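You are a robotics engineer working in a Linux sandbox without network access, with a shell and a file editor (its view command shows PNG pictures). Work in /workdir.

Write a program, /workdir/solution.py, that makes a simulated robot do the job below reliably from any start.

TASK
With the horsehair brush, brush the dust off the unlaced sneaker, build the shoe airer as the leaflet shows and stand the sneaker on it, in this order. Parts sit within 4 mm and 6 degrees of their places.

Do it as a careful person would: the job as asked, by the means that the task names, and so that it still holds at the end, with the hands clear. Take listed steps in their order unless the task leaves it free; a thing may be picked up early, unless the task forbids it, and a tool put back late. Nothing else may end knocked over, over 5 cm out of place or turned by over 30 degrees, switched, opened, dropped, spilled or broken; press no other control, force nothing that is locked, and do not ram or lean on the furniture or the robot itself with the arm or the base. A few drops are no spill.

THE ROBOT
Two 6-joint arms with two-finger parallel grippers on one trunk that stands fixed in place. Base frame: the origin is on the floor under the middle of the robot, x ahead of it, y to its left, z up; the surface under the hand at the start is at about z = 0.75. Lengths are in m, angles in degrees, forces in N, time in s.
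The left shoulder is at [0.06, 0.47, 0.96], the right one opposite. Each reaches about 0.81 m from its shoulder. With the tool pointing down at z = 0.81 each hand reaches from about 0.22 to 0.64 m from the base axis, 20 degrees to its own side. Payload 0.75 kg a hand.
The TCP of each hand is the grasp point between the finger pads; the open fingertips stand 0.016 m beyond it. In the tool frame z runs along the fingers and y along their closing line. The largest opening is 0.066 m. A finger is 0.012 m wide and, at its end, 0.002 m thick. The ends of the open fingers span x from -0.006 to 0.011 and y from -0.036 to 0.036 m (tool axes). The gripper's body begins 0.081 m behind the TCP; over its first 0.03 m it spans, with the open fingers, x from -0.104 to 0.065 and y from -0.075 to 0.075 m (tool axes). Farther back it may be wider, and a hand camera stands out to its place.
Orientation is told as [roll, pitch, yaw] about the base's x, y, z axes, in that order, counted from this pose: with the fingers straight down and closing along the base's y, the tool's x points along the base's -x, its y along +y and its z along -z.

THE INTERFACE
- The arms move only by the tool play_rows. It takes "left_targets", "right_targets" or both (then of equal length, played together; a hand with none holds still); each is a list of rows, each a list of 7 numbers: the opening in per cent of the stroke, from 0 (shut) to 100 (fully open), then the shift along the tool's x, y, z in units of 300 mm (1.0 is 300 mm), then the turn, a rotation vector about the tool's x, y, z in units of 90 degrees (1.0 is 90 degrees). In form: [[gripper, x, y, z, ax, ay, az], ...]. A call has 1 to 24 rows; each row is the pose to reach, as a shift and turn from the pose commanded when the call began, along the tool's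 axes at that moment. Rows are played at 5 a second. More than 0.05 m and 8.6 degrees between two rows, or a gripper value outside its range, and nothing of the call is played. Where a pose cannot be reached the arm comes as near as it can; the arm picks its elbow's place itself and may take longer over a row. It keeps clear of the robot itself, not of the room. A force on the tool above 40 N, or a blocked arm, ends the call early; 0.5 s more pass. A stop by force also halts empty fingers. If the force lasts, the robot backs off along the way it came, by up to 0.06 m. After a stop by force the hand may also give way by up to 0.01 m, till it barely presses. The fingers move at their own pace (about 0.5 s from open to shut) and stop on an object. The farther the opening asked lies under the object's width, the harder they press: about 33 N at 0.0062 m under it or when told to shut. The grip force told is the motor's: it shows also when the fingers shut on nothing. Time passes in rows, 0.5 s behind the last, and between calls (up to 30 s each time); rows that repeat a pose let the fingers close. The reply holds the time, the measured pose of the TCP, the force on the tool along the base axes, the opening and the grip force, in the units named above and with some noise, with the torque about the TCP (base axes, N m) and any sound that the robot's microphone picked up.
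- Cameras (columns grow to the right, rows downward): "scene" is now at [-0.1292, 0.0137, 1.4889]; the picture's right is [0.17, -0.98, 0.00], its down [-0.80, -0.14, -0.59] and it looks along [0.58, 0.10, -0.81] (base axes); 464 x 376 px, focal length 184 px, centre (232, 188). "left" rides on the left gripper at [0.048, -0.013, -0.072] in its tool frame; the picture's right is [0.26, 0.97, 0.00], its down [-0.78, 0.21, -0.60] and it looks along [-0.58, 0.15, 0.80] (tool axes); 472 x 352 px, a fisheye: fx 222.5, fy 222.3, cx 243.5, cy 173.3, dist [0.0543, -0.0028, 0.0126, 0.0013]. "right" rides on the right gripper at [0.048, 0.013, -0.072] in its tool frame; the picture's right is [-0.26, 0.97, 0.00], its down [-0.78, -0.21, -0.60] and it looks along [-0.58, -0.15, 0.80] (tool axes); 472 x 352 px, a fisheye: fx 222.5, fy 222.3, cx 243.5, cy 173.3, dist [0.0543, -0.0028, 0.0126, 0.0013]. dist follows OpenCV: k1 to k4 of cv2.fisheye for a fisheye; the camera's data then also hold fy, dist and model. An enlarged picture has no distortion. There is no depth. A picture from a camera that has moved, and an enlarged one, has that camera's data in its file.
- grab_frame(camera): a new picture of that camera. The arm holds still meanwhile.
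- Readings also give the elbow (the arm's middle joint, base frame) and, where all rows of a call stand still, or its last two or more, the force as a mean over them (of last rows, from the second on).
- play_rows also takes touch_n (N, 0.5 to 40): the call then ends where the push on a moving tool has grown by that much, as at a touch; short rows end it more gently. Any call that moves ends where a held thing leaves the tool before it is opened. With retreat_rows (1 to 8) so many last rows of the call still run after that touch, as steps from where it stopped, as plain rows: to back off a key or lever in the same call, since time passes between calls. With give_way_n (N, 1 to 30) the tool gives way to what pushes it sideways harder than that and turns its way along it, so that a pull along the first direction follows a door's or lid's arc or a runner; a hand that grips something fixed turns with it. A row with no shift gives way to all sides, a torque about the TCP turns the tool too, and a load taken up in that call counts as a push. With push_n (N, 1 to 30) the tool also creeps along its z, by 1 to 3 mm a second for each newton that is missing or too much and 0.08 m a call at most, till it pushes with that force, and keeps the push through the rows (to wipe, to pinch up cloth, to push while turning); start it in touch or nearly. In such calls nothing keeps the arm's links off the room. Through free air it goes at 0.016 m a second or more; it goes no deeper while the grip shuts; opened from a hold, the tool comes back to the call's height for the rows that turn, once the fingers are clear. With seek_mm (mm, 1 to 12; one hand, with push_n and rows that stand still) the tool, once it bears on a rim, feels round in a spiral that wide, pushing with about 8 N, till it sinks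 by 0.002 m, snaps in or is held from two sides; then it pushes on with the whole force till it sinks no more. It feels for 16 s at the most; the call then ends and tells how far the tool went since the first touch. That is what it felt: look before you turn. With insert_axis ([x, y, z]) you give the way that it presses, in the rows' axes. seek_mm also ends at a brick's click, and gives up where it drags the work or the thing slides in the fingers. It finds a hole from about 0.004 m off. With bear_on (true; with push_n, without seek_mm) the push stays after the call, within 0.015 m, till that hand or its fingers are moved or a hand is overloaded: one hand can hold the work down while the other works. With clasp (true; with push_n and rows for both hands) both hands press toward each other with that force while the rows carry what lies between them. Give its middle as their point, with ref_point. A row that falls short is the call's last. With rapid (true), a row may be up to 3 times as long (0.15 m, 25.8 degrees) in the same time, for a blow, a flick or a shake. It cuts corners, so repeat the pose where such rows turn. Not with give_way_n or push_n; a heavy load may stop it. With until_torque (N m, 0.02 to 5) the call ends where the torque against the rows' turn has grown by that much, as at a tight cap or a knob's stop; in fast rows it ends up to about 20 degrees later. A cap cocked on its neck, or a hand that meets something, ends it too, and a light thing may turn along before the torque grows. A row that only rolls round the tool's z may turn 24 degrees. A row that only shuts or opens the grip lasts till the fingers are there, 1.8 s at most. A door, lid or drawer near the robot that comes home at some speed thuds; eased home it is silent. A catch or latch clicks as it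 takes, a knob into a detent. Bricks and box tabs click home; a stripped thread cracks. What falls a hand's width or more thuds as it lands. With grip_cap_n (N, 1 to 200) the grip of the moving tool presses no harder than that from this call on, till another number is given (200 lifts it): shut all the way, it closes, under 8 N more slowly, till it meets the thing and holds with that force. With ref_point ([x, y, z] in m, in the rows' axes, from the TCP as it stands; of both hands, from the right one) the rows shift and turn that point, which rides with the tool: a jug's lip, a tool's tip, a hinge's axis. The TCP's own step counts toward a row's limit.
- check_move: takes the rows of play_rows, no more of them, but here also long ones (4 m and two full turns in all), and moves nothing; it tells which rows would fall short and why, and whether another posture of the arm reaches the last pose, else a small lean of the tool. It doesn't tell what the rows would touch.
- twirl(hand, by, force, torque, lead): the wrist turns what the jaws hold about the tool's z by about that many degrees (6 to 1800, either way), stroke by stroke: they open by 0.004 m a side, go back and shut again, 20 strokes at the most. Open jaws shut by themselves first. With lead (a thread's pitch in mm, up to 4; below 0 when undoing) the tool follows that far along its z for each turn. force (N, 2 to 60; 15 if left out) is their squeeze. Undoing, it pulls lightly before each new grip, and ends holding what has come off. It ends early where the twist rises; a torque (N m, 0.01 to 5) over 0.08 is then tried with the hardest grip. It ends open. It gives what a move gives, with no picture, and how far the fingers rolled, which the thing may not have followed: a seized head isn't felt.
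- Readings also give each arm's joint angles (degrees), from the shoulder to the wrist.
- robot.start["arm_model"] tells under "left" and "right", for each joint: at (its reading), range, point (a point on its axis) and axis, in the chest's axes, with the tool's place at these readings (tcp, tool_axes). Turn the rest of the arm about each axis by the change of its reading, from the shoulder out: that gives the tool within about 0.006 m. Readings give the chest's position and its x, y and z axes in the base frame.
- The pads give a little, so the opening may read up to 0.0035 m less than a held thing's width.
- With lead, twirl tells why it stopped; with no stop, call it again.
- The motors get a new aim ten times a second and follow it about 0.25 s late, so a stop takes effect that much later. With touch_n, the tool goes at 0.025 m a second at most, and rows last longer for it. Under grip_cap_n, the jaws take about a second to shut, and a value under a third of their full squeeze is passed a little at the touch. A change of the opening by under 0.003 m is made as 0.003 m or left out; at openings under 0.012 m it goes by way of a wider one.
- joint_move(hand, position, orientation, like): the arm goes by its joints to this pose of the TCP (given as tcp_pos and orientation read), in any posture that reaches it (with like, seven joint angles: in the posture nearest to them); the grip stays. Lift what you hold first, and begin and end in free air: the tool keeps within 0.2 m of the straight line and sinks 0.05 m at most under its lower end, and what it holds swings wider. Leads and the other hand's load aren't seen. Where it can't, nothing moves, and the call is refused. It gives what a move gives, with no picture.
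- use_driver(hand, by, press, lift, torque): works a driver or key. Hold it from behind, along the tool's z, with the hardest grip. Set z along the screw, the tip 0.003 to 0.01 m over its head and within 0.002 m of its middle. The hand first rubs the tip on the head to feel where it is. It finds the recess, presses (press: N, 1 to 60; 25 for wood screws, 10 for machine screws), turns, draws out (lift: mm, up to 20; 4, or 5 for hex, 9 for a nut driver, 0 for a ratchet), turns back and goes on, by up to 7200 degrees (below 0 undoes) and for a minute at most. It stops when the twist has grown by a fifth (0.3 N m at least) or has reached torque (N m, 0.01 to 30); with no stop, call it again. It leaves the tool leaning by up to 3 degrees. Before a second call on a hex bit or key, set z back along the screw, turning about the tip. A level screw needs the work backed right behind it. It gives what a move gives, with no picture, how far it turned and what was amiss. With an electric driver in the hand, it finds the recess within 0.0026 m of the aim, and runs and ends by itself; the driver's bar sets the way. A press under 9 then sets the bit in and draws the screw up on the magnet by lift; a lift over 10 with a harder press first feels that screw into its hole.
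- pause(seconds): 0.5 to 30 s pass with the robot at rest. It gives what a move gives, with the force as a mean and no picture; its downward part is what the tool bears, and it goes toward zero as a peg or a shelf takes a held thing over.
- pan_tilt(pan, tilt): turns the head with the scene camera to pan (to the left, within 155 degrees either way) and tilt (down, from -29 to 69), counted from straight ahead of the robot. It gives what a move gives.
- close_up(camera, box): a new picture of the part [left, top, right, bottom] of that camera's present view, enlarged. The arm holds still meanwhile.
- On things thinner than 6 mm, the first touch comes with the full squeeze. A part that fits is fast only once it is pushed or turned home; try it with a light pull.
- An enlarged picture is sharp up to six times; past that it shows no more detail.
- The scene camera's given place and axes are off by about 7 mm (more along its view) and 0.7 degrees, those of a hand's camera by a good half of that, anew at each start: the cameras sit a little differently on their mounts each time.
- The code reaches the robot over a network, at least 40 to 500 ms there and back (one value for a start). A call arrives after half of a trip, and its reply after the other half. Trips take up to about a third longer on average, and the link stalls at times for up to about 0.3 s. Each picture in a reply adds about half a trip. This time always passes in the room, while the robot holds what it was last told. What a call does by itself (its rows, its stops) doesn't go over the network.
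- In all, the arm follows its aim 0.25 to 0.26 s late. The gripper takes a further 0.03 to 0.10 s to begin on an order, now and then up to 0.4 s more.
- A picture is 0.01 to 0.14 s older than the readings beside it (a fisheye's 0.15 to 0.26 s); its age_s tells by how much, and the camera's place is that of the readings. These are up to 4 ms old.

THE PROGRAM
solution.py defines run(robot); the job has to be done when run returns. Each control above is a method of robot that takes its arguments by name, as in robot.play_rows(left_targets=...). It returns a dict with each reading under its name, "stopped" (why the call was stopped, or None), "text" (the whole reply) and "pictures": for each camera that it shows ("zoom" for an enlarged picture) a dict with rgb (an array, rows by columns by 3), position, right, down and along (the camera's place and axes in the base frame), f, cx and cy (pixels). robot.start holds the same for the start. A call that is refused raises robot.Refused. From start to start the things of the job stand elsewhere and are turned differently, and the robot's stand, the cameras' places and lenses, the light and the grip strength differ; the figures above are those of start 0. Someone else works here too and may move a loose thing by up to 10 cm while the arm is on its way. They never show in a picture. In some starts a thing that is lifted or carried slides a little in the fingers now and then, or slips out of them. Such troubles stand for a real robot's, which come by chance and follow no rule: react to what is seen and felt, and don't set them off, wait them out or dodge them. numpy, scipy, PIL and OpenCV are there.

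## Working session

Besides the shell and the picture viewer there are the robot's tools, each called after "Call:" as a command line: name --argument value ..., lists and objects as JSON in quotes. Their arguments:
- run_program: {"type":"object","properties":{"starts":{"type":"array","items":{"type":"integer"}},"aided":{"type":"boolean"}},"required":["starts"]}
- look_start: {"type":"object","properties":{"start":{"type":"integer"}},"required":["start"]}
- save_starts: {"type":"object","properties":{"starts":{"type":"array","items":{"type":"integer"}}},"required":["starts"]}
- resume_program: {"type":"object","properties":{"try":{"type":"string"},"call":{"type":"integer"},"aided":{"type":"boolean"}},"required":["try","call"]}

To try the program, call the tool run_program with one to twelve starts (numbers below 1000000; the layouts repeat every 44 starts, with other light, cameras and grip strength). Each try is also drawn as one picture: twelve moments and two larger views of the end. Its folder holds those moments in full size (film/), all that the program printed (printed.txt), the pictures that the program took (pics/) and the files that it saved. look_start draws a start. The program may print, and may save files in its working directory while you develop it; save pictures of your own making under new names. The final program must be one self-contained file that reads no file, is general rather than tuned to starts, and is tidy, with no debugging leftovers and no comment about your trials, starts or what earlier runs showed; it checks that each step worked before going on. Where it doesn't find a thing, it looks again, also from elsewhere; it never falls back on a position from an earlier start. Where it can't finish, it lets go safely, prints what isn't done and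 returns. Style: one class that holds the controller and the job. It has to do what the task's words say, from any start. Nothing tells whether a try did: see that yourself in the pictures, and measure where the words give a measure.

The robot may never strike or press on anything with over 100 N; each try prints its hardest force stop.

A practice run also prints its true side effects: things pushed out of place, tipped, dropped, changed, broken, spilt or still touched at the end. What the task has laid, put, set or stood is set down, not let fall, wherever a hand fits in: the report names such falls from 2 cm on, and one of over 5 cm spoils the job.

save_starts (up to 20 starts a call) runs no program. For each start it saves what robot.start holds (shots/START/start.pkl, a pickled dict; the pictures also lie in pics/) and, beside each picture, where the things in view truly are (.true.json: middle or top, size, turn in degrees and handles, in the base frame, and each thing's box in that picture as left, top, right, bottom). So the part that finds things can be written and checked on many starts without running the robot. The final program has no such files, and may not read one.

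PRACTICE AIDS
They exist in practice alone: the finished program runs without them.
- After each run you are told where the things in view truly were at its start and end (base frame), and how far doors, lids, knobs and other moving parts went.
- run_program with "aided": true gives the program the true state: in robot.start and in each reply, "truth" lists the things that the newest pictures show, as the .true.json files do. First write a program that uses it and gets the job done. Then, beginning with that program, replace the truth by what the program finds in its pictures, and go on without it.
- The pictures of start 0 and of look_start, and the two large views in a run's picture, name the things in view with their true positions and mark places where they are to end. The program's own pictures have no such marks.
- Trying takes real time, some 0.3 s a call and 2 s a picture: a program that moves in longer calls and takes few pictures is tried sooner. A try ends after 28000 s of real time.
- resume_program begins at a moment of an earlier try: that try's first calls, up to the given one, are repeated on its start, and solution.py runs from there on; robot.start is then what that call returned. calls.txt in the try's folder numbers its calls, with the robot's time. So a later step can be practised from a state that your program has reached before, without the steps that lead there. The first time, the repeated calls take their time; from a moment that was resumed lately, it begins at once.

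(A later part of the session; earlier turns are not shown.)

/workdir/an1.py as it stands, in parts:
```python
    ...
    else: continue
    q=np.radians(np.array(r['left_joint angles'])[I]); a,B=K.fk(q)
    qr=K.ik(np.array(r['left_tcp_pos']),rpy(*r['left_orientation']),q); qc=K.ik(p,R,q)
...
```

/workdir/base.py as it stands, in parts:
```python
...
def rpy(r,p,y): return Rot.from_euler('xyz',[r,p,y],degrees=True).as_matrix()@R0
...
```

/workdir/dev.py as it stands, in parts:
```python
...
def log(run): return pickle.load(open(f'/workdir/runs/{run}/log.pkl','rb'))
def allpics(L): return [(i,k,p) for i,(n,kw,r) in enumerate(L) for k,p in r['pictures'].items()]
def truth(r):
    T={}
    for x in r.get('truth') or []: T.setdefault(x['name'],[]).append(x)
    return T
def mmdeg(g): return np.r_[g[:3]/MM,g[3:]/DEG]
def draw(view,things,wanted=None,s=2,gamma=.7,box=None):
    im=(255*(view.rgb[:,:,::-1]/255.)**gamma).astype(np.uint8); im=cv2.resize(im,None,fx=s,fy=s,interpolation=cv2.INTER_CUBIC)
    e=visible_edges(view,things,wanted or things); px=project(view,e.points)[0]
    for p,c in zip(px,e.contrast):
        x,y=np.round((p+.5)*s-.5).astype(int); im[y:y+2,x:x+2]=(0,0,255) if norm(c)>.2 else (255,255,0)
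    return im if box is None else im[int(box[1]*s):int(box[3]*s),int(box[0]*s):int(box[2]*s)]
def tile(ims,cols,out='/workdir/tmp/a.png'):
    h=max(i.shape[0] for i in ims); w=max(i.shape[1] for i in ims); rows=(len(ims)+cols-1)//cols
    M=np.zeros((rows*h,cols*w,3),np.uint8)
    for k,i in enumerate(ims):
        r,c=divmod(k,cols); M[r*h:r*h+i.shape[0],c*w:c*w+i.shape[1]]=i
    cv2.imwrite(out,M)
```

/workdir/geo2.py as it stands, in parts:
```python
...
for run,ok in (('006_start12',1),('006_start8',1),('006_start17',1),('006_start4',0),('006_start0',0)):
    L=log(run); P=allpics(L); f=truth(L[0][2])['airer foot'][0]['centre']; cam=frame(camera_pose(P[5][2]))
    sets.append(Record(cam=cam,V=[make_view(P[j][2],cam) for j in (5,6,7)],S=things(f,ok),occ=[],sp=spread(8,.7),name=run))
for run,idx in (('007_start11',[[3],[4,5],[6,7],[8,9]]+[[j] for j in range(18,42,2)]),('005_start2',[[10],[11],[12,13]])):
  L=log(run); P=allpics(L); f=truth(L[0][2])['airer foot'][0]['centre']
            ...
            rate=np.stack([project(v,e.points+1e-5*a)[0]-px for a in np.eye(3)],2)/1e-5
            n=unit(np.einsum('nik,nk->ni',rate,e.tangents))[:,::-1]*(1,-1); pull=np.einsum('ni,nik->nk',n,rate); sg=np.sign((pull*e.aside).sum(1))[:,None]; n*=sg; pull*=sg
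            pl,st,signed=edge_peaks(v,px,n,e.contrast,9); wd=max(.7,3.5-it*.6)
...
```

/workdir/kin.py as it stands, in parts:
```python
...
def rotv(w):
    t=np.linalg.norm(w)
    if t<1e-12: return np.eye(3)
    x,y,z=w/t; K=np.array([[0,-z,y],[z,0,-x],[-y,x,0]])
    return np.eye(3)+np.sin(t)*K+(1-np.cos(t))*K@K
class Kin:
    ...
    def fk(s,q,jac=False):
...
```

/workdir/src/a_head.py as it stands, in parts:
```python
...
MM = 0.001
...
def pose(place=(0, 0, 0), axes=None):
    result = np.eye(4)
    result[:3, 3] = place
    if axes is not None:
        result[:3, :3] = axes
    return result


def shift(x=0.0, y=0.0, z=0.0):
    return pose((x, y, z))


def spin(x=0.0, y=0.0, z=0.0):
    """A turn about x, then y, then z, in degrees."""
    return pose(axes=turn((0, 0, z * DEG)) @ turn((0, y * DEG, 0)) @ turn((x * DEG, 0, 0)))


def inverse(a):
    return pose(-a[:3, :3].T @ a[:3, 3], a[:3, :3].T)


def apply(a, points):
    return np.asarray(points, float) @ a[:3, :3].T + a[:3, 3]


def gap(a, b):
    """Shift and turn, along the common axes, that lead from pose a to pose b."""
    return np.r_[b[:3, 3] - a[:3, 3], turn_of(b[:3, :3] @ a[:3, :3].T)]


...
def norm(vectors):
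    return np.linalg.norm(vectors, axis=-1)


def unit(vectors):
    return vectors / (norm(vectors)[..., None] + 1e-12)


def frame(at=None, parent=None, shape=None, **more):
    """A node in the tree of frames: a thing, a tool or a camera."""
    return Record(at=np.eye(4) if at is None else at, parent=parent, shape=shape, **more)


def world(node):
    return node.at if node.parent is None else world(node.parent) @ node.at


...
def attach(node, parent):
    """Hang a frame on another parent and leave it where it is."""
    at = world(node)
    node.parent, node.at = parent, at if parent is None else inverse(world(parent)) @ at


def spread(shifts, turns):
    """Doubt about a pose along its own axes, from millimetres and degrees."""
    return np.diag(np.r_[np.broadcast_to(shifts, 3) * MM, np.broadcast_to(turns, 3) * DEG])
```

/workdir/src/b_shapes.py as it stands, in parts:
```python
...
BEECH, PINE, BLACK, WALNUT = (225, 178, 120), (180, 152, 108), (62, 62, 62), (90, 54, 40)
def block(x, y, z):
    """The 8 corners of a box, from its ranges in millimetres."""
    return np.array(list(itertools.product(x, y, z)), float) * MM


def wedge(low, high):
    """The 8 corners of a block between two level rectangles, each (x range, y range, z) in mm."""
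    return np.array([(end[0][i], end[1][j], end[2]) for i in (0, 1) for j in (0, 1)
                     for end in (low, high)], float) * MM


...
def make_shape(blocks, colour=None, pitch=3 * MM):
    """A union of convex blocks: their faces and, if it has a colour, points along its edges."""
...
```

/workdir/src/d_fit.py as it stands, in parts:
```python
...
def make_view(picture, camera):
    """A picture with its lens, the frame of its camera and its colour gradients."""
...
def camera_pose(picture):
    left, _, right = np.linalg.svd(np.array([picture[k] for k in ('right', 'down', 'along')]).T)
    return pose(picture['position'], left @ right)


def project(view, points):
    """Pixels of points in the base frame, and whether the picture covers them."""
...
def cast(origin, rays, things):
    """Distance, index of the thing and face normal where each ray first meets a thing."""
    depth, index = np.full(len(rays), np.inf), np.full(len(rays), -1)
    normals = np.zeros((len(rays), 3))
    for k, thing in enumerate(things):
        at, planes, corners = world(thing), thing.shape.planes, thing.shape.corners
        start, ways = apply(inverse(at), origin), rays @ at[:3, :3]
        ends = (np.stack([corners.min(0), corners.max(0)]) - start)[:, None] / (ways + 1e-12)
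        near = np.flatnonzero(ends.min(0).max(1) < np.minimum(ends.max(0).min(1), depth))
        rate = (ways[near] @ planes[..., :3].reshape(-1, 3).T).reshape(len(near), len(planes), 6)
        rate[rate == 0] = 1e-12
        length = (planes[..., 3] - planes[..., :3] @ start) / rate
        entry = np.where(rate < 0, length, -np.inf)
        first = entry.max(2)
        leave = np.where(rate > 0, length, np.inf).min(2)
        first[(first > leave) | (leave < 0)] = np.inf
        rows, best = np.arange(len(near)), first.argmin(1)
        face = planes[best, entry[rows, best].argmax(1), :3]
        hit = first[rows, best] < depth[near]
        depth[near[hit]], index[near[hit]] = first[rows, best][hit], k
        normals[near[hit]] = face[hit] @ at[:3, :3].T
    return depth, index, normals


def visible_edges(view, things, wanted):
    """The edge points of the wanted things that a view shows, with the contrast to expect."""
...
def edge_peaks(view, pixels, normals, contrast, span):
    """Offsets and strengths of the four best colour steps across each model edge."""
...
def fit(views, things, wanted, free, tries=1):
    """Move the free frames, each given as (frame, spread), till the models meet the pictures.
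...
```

View /workdir/tmp/a.png

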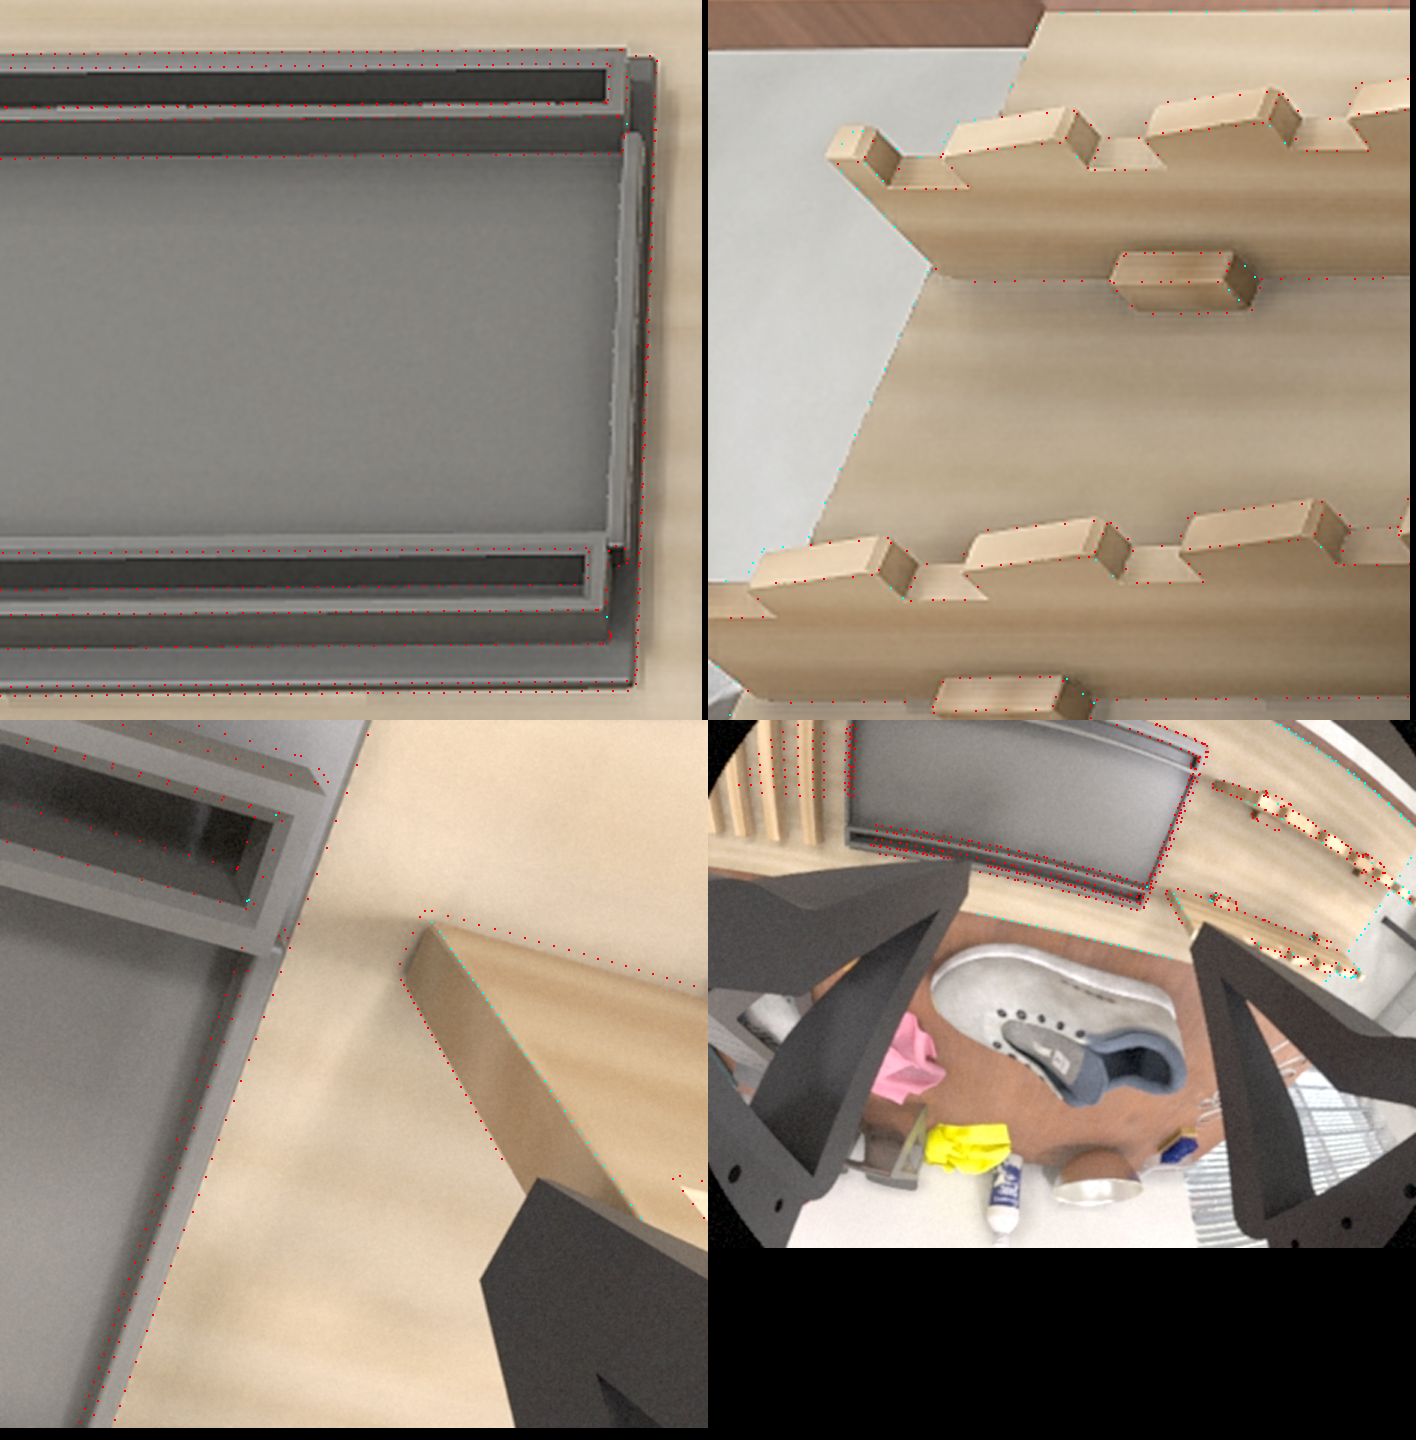

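```bash
cd /workdir
cat > src/c_parts.py <<'E'
def foot_blocks():
    blocks = [block((-75, 75), (-135, 135), (0, 4))]
    for x, s in itertools.product((-58, 58), (-1, 1)):
        blocks += [block((x + s * 4.7, x + s * 8.5), (-130, 130), (4, 18)),
                   block((x - 4.7, x + 4.7), (s * 125.9, s * 130), (4, 18))]
    return blocks + [block((-49.5, 49.5), (s * 129.3, s * 132.7), (4, 12.4)) for s in (-1, 1)]


def side_blocks():
    """A side stands along y with its low end at +y: seven teeth with six notches between them."""
    cuts = [124.8] + [y + s * 8.25 for y, _ in NOTCHES for s in (1, -1)] + [-124.8]
    blocks = []
    for k, (high, low) in enumerate(zip(cuts, cuts[1:])):
        corners = block((-4, 4), (low, high), (0, NOTCHES[k // 2][1] if k % 2 else 1))
        if k % 2 == 0:
            corners[1::2, 2] = 60.5 * MM - 0.138 * corners[1::2, 1]
        blocks.append(corners)
    return blocks


NOTCHES = [(110 - 44 * k, 34.3 + 6.07 * k) for k in range(6)]  # y and floor height on a side, mm
SLOT_X, SLOT_FLOOR = 58 * MM, 4 * MM
BOARD_THICKNESS = 6 * MM

FOOT = make_shape(foot_blocks(), BLACK)
SIDE = make_shape(side_blocks(), BEECH, 2 * MM)
SLAT = make_shape([block((-72, 72), (-7.5, 7.5), (0, 15))], BEECH, 2 * MM)
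HEEL_STOP = make_shape([block((-72, 72), (-7.5, 7.5), (0, 42))], WALNUT, 2 * MM)
BOARD = make_shape([block((-117.5, 117.5), (-405, 405), (-6, 0))], PINE, 5 * MM)
CLEATS = make_shape([block((x + s * 5.2, x + s * 12.4), (y - 11.7, y + 11.7), (0, 12))
                     for x in (-50, 50) for y in (205, 345) for s in (-1, 1)], BEECH, 2 * MM)


E
cat > fing.py <<'E'
from dev import *
# fingertip edges in all start pictures: fit straight edges of both fingers, camera free
def finger(s,g): return [wedge(((g[0],g[1]),(0,g[2]*s),16),((g[3],g[4]),(0,g[5]*s),-34))]
g=np.array([3,13,1.5,-15,24,18.]); 
base=lambda s:[block((-32,42),(-1*s,28*s),(-82,-34))]
res=[]
for it in range(1):
  for st in range(20):
    d=pickle.load(open(f'shots/{st}/start.pkl','rb'))
    for h in ('left','right'):
        p=d['pictures'][h]; tool=frame(pose(d[h+'_tcp_pos'],(spin(*d[h+'_orientation'])@spin(y=180))[:3,:3])); cam=frame(camera_pose(p)); attach(cam,tool); c0=cam.at.copy()
        F=[frame(shift(0,s*d[h+'_gripper_width']/2,0),tool,make_shape(finger(s,g),(45,45,45),1*MM)) for s in (1,-1)]; O=[frame(None,f,make_shape(base(s))) for f,s in zip(F,(1,-1))]
        v=make_view(p,cam); r=fit([v],F+O,F,[(cam,spread(4,.01))],64)
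        res.append(mmdeg(gap(c0,cam.at))[:3]); 
        if st<3: print(h,c0[:3,3]*1000,res[-1],r.score,p['f'],p['cx'],p['cy']); res_im=globals().setdefault('ims',[]); res_im.append(draw(v,F+O,F,s=2,box=(100,60,400,220)))
res=np.array(res); print(res[::2].mean(0),res[1::2].mean(0),res.std(0))
tile(ims,2)
E
python3 fing.py
```

```text
left [ 48.67 -13.47 -71.37] [5.03 0.56 1.33] 22.254844799265 222.5 243.5 173.3
right [ 48.28  12.35 -71.38] [ 3.64  0.45 -0.6 ] 20.123162111855255 222.5 243.5 173.3
left [ 48.34 -14.14 -70.77] [-0.2  -1.79  3.14] 19.82408820068782 222.5 243.5 173.3
right [ 47.85  12.17 -71.34] [1.77 3.15 5.22] 18.11502498381016 222.5 243.5 173.3
left [ 48.28 -12.27 -71.66] [ 3.24 -1.05  0.86] 20.074418877724543 222.5 243.5 173.3
right [ 48.68  13.   -71.63] [ 0.31 -0.14  3.67] 19.764062908944357 222.5 243.5 173.3
[2.13 1.09 1.37] [ 2.54 -0.56  2.2 ] [2.76 2.27 2.73]
```

View /workdir/tmp/a.png

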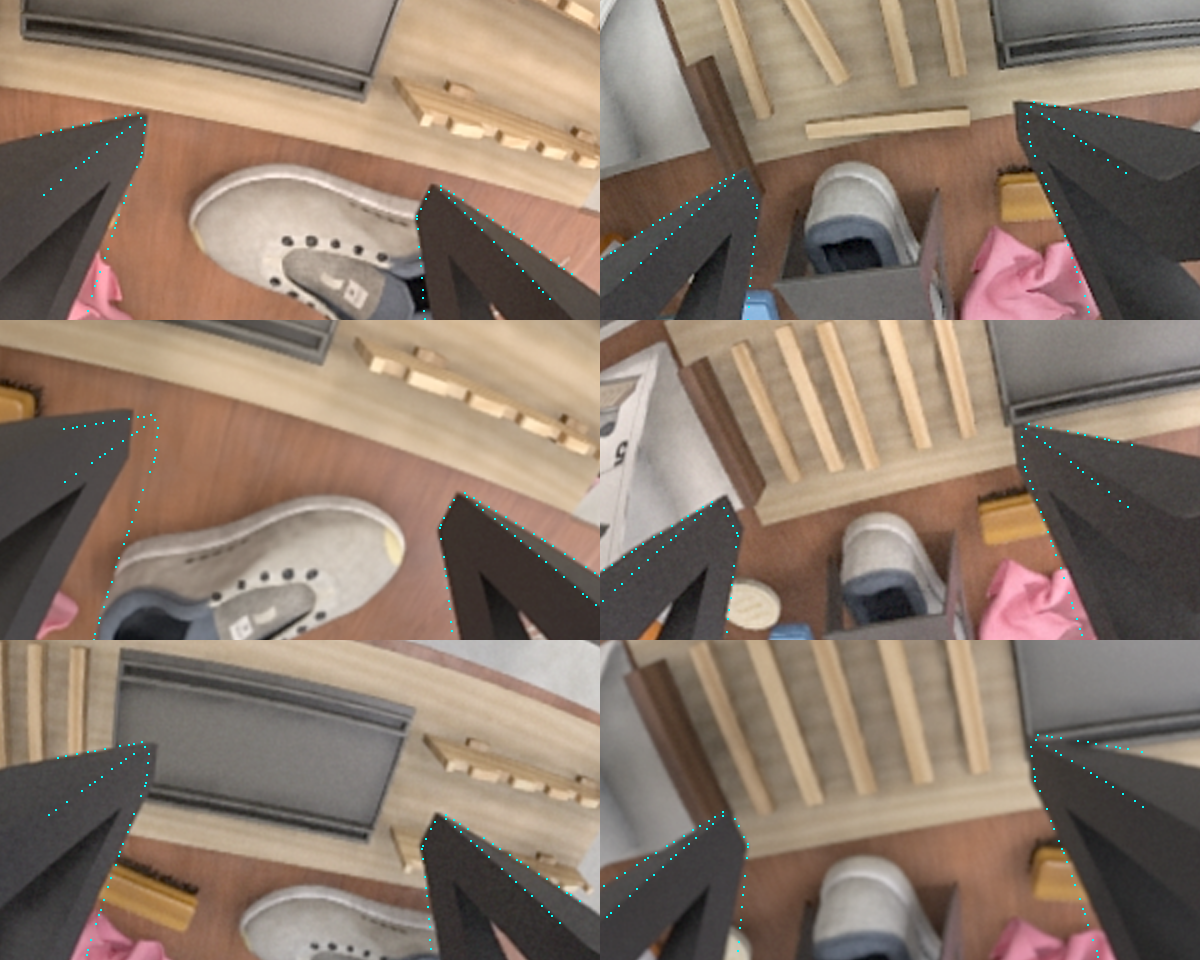

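```bash
cd /workdir; cat > fing.py <<'E'
from dev import *
def finger(s,g): return [wedge(((g['a0'],g['a1']),(g['i0']*s,g['o0']*s),g['z']),((g['b0'],g['b1']),(g['i1']*s,g['o1']*s),-32))]
G=dict(a0=2,a1=12,i0=0,o0=1.5,z=15,b0=-15,b1=23,i1=0,o1=18); keys=list(G)
base=lambda s:[block((-34,44),(-2*s,29*s),(-82,-32))]
def edges_of(B):
    c=np.array(B).reshape(-1,2,2,2,3); return np.vstack([c.take(0,a).reshape(-1,3) for a in (1,2,3)]),np.vstack([c.take(1,a).reshape(-1,3) for a in (1,2,3)])
back=frame(None,None,make_shape([block((-2000,3000),(-2000,2000),(700,750))],(170,130,100),1))
def mk(d,h,items):
    tool=frame(pose(d[h+'_tcp_pos'],(spin(*d[h+'_orientation'])@spin(y=180))[:3,:3])); cam=frame(camera_pose(d['pictures'][h])); attach(cam,tool)
    return Record(tool=tool,cam=cam,c0=cam.at.copy(),V=[(make_view(p,cam),w) for p,w in items])
sets=[]
for st in range(20):
    d=pickle.load(open(f'shots/{st}/start.pkl','rb'))
    for h in ('left','right'): sets.append(mk(d,h,[(d['pictures'][h],d[h+'_gripper_width'])]))
L=log('007_start11'); P=allpics(L); sets.append(mk(L[0][2],'left',[(P[j][2],w) for j,w in ((10,.066),(15,.033),(16,.015),(12,.066),(5,.066))]))
for it in range(7):
    H=np.diag([1/3**2]*len(keys)); rhs=np.zeros(len(keys)); out=[]; mo=[]
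    for s in sets:
        J=[];R=[];Wt=[]
        for vi,(v,w) in enumerate(s.V):
            F=[frame(shift(0,sg*w/2,0),s.tool,make_shape(finger(sg,G),(45,45,45),1*MM),s=sg) for sg in (1,-1)]; A=F+[frame(None,f,make_shape(base(f.s))) for f in F]+[back]
            if vi==0:
                s.cam.at=s.c0.copy(); r=fit([v],A,F,[(s.cam,spread(3,.3))],64); out.append(r.found[0]+r.found[1]); mo.append(mmdeg(gap(s.c0,s.cam.at))); s.A=A
            e=visible_edges(v,A,F); px=project(v,e.points)[0]
            rate=np.stack([project(v,e.points+1e-5*a)[0]-px for a in np.eye(3)],2)/1e-5
            n=unit(np.einsum('nik,nk->ni',rate,e.tangents))[:,::-1]*(1,-1); pull=np.einsum('ni,nik->nk',n,rate); sg=np.sign((pull*e.aside).sum(1))[:,None]; n*=sg; pull*=sg
            pl,st,signed=edge_peaks(v,px,n,e.contrast,14); wd=max(.8,3.5-it*.6)*(v.f/222)**.7
            b=st*np.exp(-.5*(pl/wd)**2); tot=b.sum(1)+.1; R.append((b*pl).sum(1)/(tot-.1+1e-9)); Wt.append((1-.1/tot)*np.where(signed,1,.02)*(1 if len(s.V)==1 else 3))
            Jg=np.zeros((len(px),len(keys)))
            for o in set(e.owner):
                m=e.owner==o; t=A[o]; q=apply(inverse(world(t)),e.points[m]); a,bb=edges_of(finger(t.s,G)); d=bb-a
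                tt=(((q[:,None]-a)*d).sum(2)/((d*d).sum(1)+1e-15)).clip(0,1); j=norm(a+tt[...,None]*d-q[:,None]).argmin(1); tt=tt[np.arange(len(q)),j][:,None]
                for kk,k in enumerate(keys):
                    a2,b2=edges_of(finger(t.s,dict(G,**{k:G[k]+1e-3}))); Jg[m,kk]=((((a2-a)[j]*(1-tt)+(b2-bb)[j]*tt)/1e-3)@world(t)[:3,:3].T*pull[m]).sum(1)
            T=s.tool.at[:3,:3]; J.append(np.c_[Jg,-pull@T*.003,-np.cross(e.points-world(s.cam)[:3,3],pull)@T*.3*DEG])
        J=np.vstack(J);R=np.concatenate(R);Wt=np.concatenate(Wt); N=(J.T*Wt)@J; g=J.T@(Wt*R); n=len(keys); C=np.linalg.inv(N[n:,n:]+np.eye(6)); g[n:]-=mo[-1]/[3,3,3,.3,.3,.3]
        H+=N[:n,:n]-N[:n,n:]@C@N[n:,:n]; rhs+=g[:n]-N[:n,n:]@C@g[n:]
    for k,x in zip(keys,np.linalg.solve(H,rhs)): G[k]+=x
    mo=np.array(mo)
    if it>4: print({k:round(float(v),2) for k,v in G.items()},np.mean(out),np.sort(out)[:4],mo[:40:2].mean(0),mo[1:40:2].mean(0),mo.std(0),mo[-1])
# arm errors
f=truth(L[0][2])['airer foot'][0]['centre']; F=frame(shift(f[0],f[1],.756)); s=sets[-1]
S=[frame(None,F,FOOT),frame(None,F,BOARD),frame(None,F,CLEATS),frame(shift(.05,.275,0),F,SIDE),frame(shift(-.047,.277,0),F,SIDE)]+[frame(shift(0,-.17-.043*k,0),F,SLAT) for k in range(5)]
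D=[]
for i,k,p in P[18:]:
    read=camera_pose(p)@inverse(s.c0); s.tool.at=read.copy(); v=make_view(p,s.cam); Fi=[frame(shift(0,sg*.033,0),s.tool,make_shape(finger(sg,G)+base(sg))) for sg in (1,-1)]
    r=fit([v],S+Fi,S[:4]+S[5:],[(s.tool,spread(8,3))],64); q=np.array(L[i-1][2]['left_joint angles'])[[0,1,3,4,5,6]]
    if r.count[0]>150: print(q.round(0),mmdeg(gap(read,s.tool.at)).round(1),round(r.found[0],2),np.sqrt(np.diag(r.doubt[0]))[:3].round(4)*1000); D.append((q,read,s.tool.at.copy(),r.found[0]))
pickle.dump(D,open('tmp/err11.pkl','wb'))
E
time python3 fing.py
```

```text
Traceback (most recent call last):
  File "/workdir/fing.py", line 27, in <module>
    pl,st,signed=edge_peaks(v,px,n,e.contrast,14); wd=max(.8,3.5-it*.6)*(v.f/222)**.7
                 ~~~~~~~~~~^^^^^^^^^^^^^^^^^^^^^^
  File "/workdir/src/d_fit.py", line 94, in edge_peaks
    slope = sum(sample(image, line + k * along) * normals[:, axis, None, None]
            ~~~^^^^^^^^^^^^^^^^^^^^^^^^^^^^^^^^^^^^^^^^^^^^^^^^^^^^^^^^^^^^^^^
  File "/workdir/src/d_fit.py", line 94, in <genexpr>
    slope = sum(sample(image, line + k * along) * normals[:, axis, None, None]
                ~~~~~~^^^^^^^^^^^^^^^^^^^^^^^^^
  File "/workdir/src/d_fit.py", line 34, in sample
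    return cv2.remap(image, pixels.astype(np.float32), None, cv2.INTER_LINEAR,
           ~~~~~~~~~^^^^^^^^^^^^^^^^^^^^^^^^^^^^^^^^^^^^^^^^^^^^^^^^^^^^^^^^^^
cv2.error: OpenCV(4.12.0) /io/opencv/modules/imgproc/src/imgwarp.cpp:1703: error: (-215:Assertion failed) !_map1.empty() in function 'remap'


real	0m2.500s
user	0m2.007s
sys	0m0.474s
```

```bash
cd /workdir; sed -i 's/first\[(first > leave) | (leave < 0)\]/first[(first > leave) | (first < 0)]/' src/d_fit.py; sed -i 's/block((-34,44),(-2\*s,29\*s),(-82,-32))/block((-30,30),(0*s,24*s),(-82,-32)),block((20,36),(0,27*s),(-82,-44))/; s/            e=visible_edges(v,A,F); px=project(v,e.points)\[0\]/            e=visible_edges(v,A,F); px=project(v,e.points)[0]\n            if not len(px): continue/' fing.py; time python3 fing.py
```

```text
{'a0': -1.37, 'a1': 9.14, 'i0': 0.35, 'o0': 0.24, 'z': 19.07, 'b0': -18.66, 'b1': 18.79, 'i1': 4.84, 'o1': 24.92} 1.7933712303742717 [1.08 1.54 1.57 1.59] [ 0.18  0.68 -0.15  0.06 -0.06 -0.06] [ 0.61  0.4  -0.29 -0.1  -0.03  0.08] [3.4  2.24 3.15 0.14 0.09 0.18] [-8.82 -0.41  6.17  0.25 -0.23 -0.23]
{'a0': -1.59, 'a1': 9.21, 'i0': 0.46, 'o0': 0.01, 'z': 19.06, 'b0': -18.61, 'b1': 18.77, 'i1': 4.81, 'o1': 25.08} 1.800513113749961 [1.2  1.53 1.57 1.59] [ 0.04  0.67 -0.07  0.04 -0.02 -0.06] [ 0.47  0.39 -0.23 -0.07  0.01  0.06] [3.4  2.25 3.09 0.11 0.08 0.17] [-8.98 -0.43  6.01  0.19 -0.12 -0.21]
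[ 56.   8. 120. -20.  37. 164.] [-0.9 -0.1  2.8  0.2 -1.4 -0.3] 0.86 [0.4 0.4 0.2]
[ 49.  -4. 119. -20.  57.  65.] [ 1.5 -0.8  3.4  0.5 -2.3 -0.1] 0.64 [0.8 0.6 0.7]
[ 44. -11. 136.  -2.  56.  44.] [ 3.7  1.2  2.8  0.9 -1.6 -0.1] 0.87 [0.5 0.5 0.5]
[ 61.  12. 100.   2.  72. -32.] [ 0.6 -0.7  0.2  0.7 -2.4  0.5] 0.97 [0.5 0.6 0.5]
[ 41.  14. 103.  -1.  77. -39.] [ 1.7  0.4  1.6  1.4 -2.   0.1] 0.84 [0.2 0.4 0.3]
[ 46.  -6. 129.  -5.  49.  56.] [ 1.4  0.7  1.9  0.9 -2.  -0.1] 0.9 [0.6 0.4 0.3]
[ 48.  -1. 127.  -7.  59. -43.] [ 1.  -0.4  2.1  0.8 -1.9 -0.2] 0.95 [0.2 0.5 0.3]
[48. 18. 98. 12. 51. 35.] [ 0.9  0.   0.5  1.2 -1.3  0.4] 0.92 [0.7 0.3 0.3]
[ 48.  -4. 131.  19.  44.  31.] [ 1.1  2.2  1.1  1.3 -1.1 -0. ] 0.89 [0.3 0.7 0.4]
[ 59.  20.  85. -16.  86. 158.] [ 1.3  1.2  2.8  0.8 -2.8  0.4] 0.94 [0.9 0.9 0.5]
[ 37.   6. 107.   6.  62.  33.] [ 1.6  1.1  1.3  1.4 -1.5  0.5] 0.85 [0.8 0.6 0.3]
[ 22.  -5. 120.  19.  63.  23.] [ 0.3  2.7 -0.3  1.9 -0.7  0.4] 0.88 [1.  0.5 0.3]
[ 56.  35.  61. -10.  95. -25.] [ 0.3 -2.3  2.1  0.8 -2.8  0.8] 0.96 [0.6 1.1 0.5]
[ 15.   2. 120.  18.  63.  16.] [-0.4  2.9  0.3  2.  -0.6  0.2] 0.87 [0.6 0.4 0.4]
[ 58.  -7. 129. -22.  53.  74.] [ 2.  -1.8  3.9  0.1 -2.2 -0.3] 0.91 [0.7 0.5 0.3]
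[ 29. -20. 148.  11.  43.  23.] [ 1.4  2.9  1.7  1.  -0.8 -0.1] 0.84 [0.5 0.4 0.5]
[ 58.  -5. 121.  -5.  45.  55.] [ 0.5 -1.   2.4  0.5 -1.7  0.1] 0.89 [0.7 0.5 0.3]
[ 34.  -2. 117.  13.  65. -55.] [-0.2  1.   1.1  1.6 -1.3  0.5] 0.93 [0.5 0.7 0.4]
[ 19.  -4. 126.   2.  65. -65.] [-0.4  1.5  2.   1.7 -1.3  0.2] 0.76 [0.2 0.4 0.4]
[ 42.  -7. 123.  22.  58.  39.] [ 1.   3.2 -0.9  1.6 -1.3  0.3] 0.92 [0.8 0.6 0.5]
[ 52.   0. 126.  12.  48. -41.] [ 0.1  0.7  1.3  0.8 -1.3  0.1] 0.94 [0.6 0.3 0.5]
[ -0.  36.  64.  -0. 100. -90.] [2.9 0.1 1.9 2.7 0.4 0.7] 0.91 [0.5 1.3 1. ]
[ 33.  41.  43.   0.  96. 123.] [ 1.7  1.2  1.8  1.9 -1.4  1.4] 0.92 [1.4 0.6 1.1]
[ 39.  60.  14.   0. 107. 129.] [ 0.7  2.6  4.4  1.4 -2.   2.1] 0.82 [1.  0.6 1.1]
[ 48.  14. 100. -21.  65.  87.] [ 1.3 -1.1  4.3  0.6 -2.4 -0.2] 0.86 [0.8 0.8 1. ]
[ 28.  33.  56.   0.  93. 158.] [ 1.1  0.7  1.5  2.1 -1.   1.2] 0.94 [1.  0.8 0.7]
real	0m9.864s
user	0m9.787s
sys	0m0.264s
```

```bash
cd /workdir; python3 - <<'E'
from dev import *
from kin import Kin
D=pickle.load(open('tmp/err11.pkl','rb')); L=log('007_start11'); K=Kin(L[0][2],'left')
X=[];Y=[]
for q,a,b,f in D:
    p,R,J,P=K.fk(np.radians(q),True); g=gap(a,b); Rz=spin(z=q[0])[:3,:3]
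    print(q.round(0),np.r_[Rz@g[:3]/MM,Rz@g[3:]/DEG].round(1),np.degrees(np.linalg.solve(J,g)).round(1), round(np.hypot(*(P[4]-P[1])[:2]),2))
E
```

```text
[ 56.   8. 120. -20.  37. 164.] [-0.4 -0.7  2.8  1.3 -0.6 -0.3] [ 0.8 -0.5  0.5 -2.4 -0.1  2. ] 0.33
[ 49.  -4. 119. -20.  57.  65.] [ 1.6  0.7  3.4  2.  -1.2 -0.1] [ 1.1 -0.5  0.4 -2.7 -0.4  2.4] 0.31
[ 44. -11. 136.  -2.  56.  44.] [ 1.9  3.4  2.8  1.8 -0.5 -0.1] [ 0.6 -0.4 -0.3 -2.1  0.1  1.7] 0.25
[ 61.  12. 100.   2.  72. -32.] [ 0.9  0.2  0.2  2.5 -0.5  0.5] [ 1.2 -0.2  0.2 -2.5 -0.6  2.6] 0.4
[ 41.  14. 103.  -1.  77. -39.] [ 1.   1.4  1.6  2.4 -0.6  0.1] [ 0.9 -0.3  0.1 -2.1 -0.3  2.2] 0.4
[ 46.  -6. 129.  -5.  49.  56.] [ 0.5  1.5  1.9  2.  -0.8 -0.1] [ 1.1 -0.5  0.3 -2.9 -0.4  2.7] 0.28
[ 48.  -1. 127.  -7.  59. -43.] [ 1.   0.5  2.1  1.9 -0.7 -0.2] [ 1.2 -0.4  0.2 -2.2 -0.2  2.4] 0.3
[48. 18. 98. 12. 51. 35.] [0.6 0.7 0.5 1.8 0.1 0.4] [ 0.8 -0.  -0.3 -2.5  0.   2.4] 0.42
[ 48.  -4. 131.  19.  44.  31.] [-0.8  2.3  1.1  1.7  0.2 -0. ] [ 0.7 -0.4 -0.2 -2.8  0.2  2.5] 0.28
[ 59.  20.  85. -16.  86. 158.] [-0.4  1.7  2.8  2.8 -0.7  0.4] [ 0.9 -0.5  0.6 -2.5 -0.3  2.2] 0.45
[ 37.   6. 107.   6.  62.  33.] [ 0.6  1.8  1.3  2.  -0.3  0.5] [ 0.8 -0.3 -0.1 -2.4 -0.2  2.2] 0.37
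[ 22.  -5. 120.  19.  63.  23.] [-0.7  2.6 -0.3  2.   0.1  0.4] [ 0.8 -0.3 -0.  -2.3 -0.2  2.2] 0.3
[ 56.  35.  61. -10.  95. -25.] [ 2.1 -1.1  2.1  2.8 -0.9  0.8] [ 1.1 -0.1  0.  -2.4 -0.4  2.3] 0.52
[ 15.   2. 120.  18.  63.  16.] [-1.1  2.7  0.3  2.1  0.   0.2] [ 0.7 -0.5  0.1 -2.3 -0.2  2.2] 0.32
[ 58.  -7. 129. -22.  53.  74.] [ 2.6  0.8  3.9  1.9 -1.1 -0.3] [ 1.1 -0.4  0.1 -2.6 -0.1  2.3] 0.28
[ 29. -20. 148.  11.  43.  23.] [-0.2  3.2  1.7  1.2 -0.2 -0.1] [ 0.3 -0.5 -0.1 -1.9  0.3  1.4] 0.19
[ 58.  -5. 121.  -5.  45.  55.] [ 1.1 -0.   2.4  1.7 -0.5  0.1] [ 1.1 -0.2 -0.1 -2.8 -0.   2.5] 0.3
[ 34.  -2. 117.  13.  65. -55.] [-0.8  0.7  1.1  2.  -0.1  0.5] [ 1.1 -0.5  0.1 -2.3 -0.2  2.6] 0.32
[ 19.  -4. 126.   2.  65. -65.] [-0.9  1.3  2.   2.  -0.6  0.2] [ 1.1 -0.8  0.4 -2.  -0.3  2.3] 0.3
[ 42.  -7. 123.  22.  58.  39.] [-1.4  3.  -0.9  2.1  0.1  0.3] [ 0.8 -0.4  0.1 -2.6 -0.3  2.3] 0.29
[ 52.   0. 126.  12.  48. -41.] [-0.5  0.5  1.3  1.5 -0.1  0.1] [ 0.9 -0.4  0.  -2.2 -0.1  2.3] 0.3
[ -0.  36.  64.  -0. 100. -90.] [2.9 0.1 1.9 2.7 0.3 0.7] [ 0.9  0.9 -1.8 -2.   1.3  2. ] 0.52
[ 33.  41.  43.   0.  96. 123.] [ 0.8  1.9  1.8  2.3 -0.1  1.4] [ 0.6  0.2 -0.6 -2.3  0.3  1.9] 0.54
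[ 39.  60.  14.   0. 107. 129.] [-1.1  2.4  4.4  2.4 -0.6  2.1] [ 0.6 -7.7 14.6 -2.4 -7.5  1.9] 0.58
[ 48.  14. 100. -21.  65.  87.] [ 1.7  0.3  4.3  2.2 -1.2 -0.2] [ 1.  -0.5  0.4 -2.6 -0.4  2.1] 0.41
[ 28.  33.  56.   0.  93. 158.] [0.6 1.1 1.5 2.3 0.1 1.2] [ 0.8  0.2 -0.7 -2.3  0.5  1.9] 0.51
```

```bash
cd /workdir
python3 - <<'E'
import pickle
from base import *; from kin import *
np.set_printoptions(precision=2,suppress=True,linewidth=200)
L=pickle.load(open('runs/007_start11/log.pkl','rb')); st=L[0][2]; K=Kin(st,'left'); I=[0,1,3,4,5,6]
p=np.array(st['left_tcp_pos']);R=rpy(0,0,0); out=[]
for n,kw,r in L[1:]:
    if n!='play_rows' or 'left_targets' not in kw: continue
    rows=np.array(kw['left_targets']); row=rows[-1]; q=np.radians(np.array(r['left_joint angles'])[I])
    f=lambda row:K.ik(p+R@row[1:4]*.3,R@rotv(row[4:]*np.pi/2),q)
    qc=f(row); v=qc-f(rows[max(-3,-len(rows))]); p,R=p+R@row[1:4]*.3,R@rotv(row[4:]*np.pi/2)
    qr=K.ik(np.array(r['left_tcp_pos']),rpy(*r['left_orientation']),q); P=K.fk(q,True)[3]
    out.append(np.r_[np.hypot(*(P[4]-P[1])[:2]),np.degrees(qc-qr),np.degrees(v)])
out=np.array(out)[:-9]
for j in range(6):
    for s in (1,-1):
        m=out[:,7+j]*s>.15; o=out[m]; o=o[np.argsort(o[:,0])]
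        print('J',j+1,s,'mean %.2f sd %.2f'%(o[:,1+j].mean(),o[:,1+j].std()), ' '.join('%.2f:%.2f'%(a[0],a[1+j]) for a in o[::2]) if j in(1,2) else '')
E
```

```text
J 1 1 mean 0.09 sd 0.14 
J 1 -1 mean -0.22 sd 0.32 
J 2 1 mean 0.40 sd 0.46 0.11:1.30 0.25:0.37 0.27:0.86 0.28:0.41 0.30:0.36 0.31:-0.48 0.33:0.38 0.35:0.20 0.40:0.16 0.40:0.10 0.45:0.10
J 2 -1 mean -0.31 sd 0.44 0.12:0.86 0.22:-0.30 0.25:-0.06 0.28:-0.28 0.29:-0.89 0.31:-0.15 0.32:-0.64
J 3 1 mean 0.55 sd 0.38 0.12:0.72 0.22:0.80 0.25:0.49 0.26:1.62 0.28:0.57 0.30:0.20 0.32:0.06 0.35:0.84
J 3 -1 mean -0.25 sd 0.22 0.11:-0.19 0.25:-0.14 0.28:-0.03 0.30:-0.06 0.31:-0.54 0.33:-0.50 0.37:-0.58 0.40:-0.49 0.42:-0.18 0.52:0.03
J 4 1 mean 0.36 sd 0.61 
J 4 -1 mean -0.35 sd 0.70 
J 5 1 mean -0.81 sd 0.27 
J 5 -1 mean -1.16 sd 0.24 
J 6 1 mean 0.43 sd 0.81 
J 6 -1 mean -0.40 sd 0.66 
```

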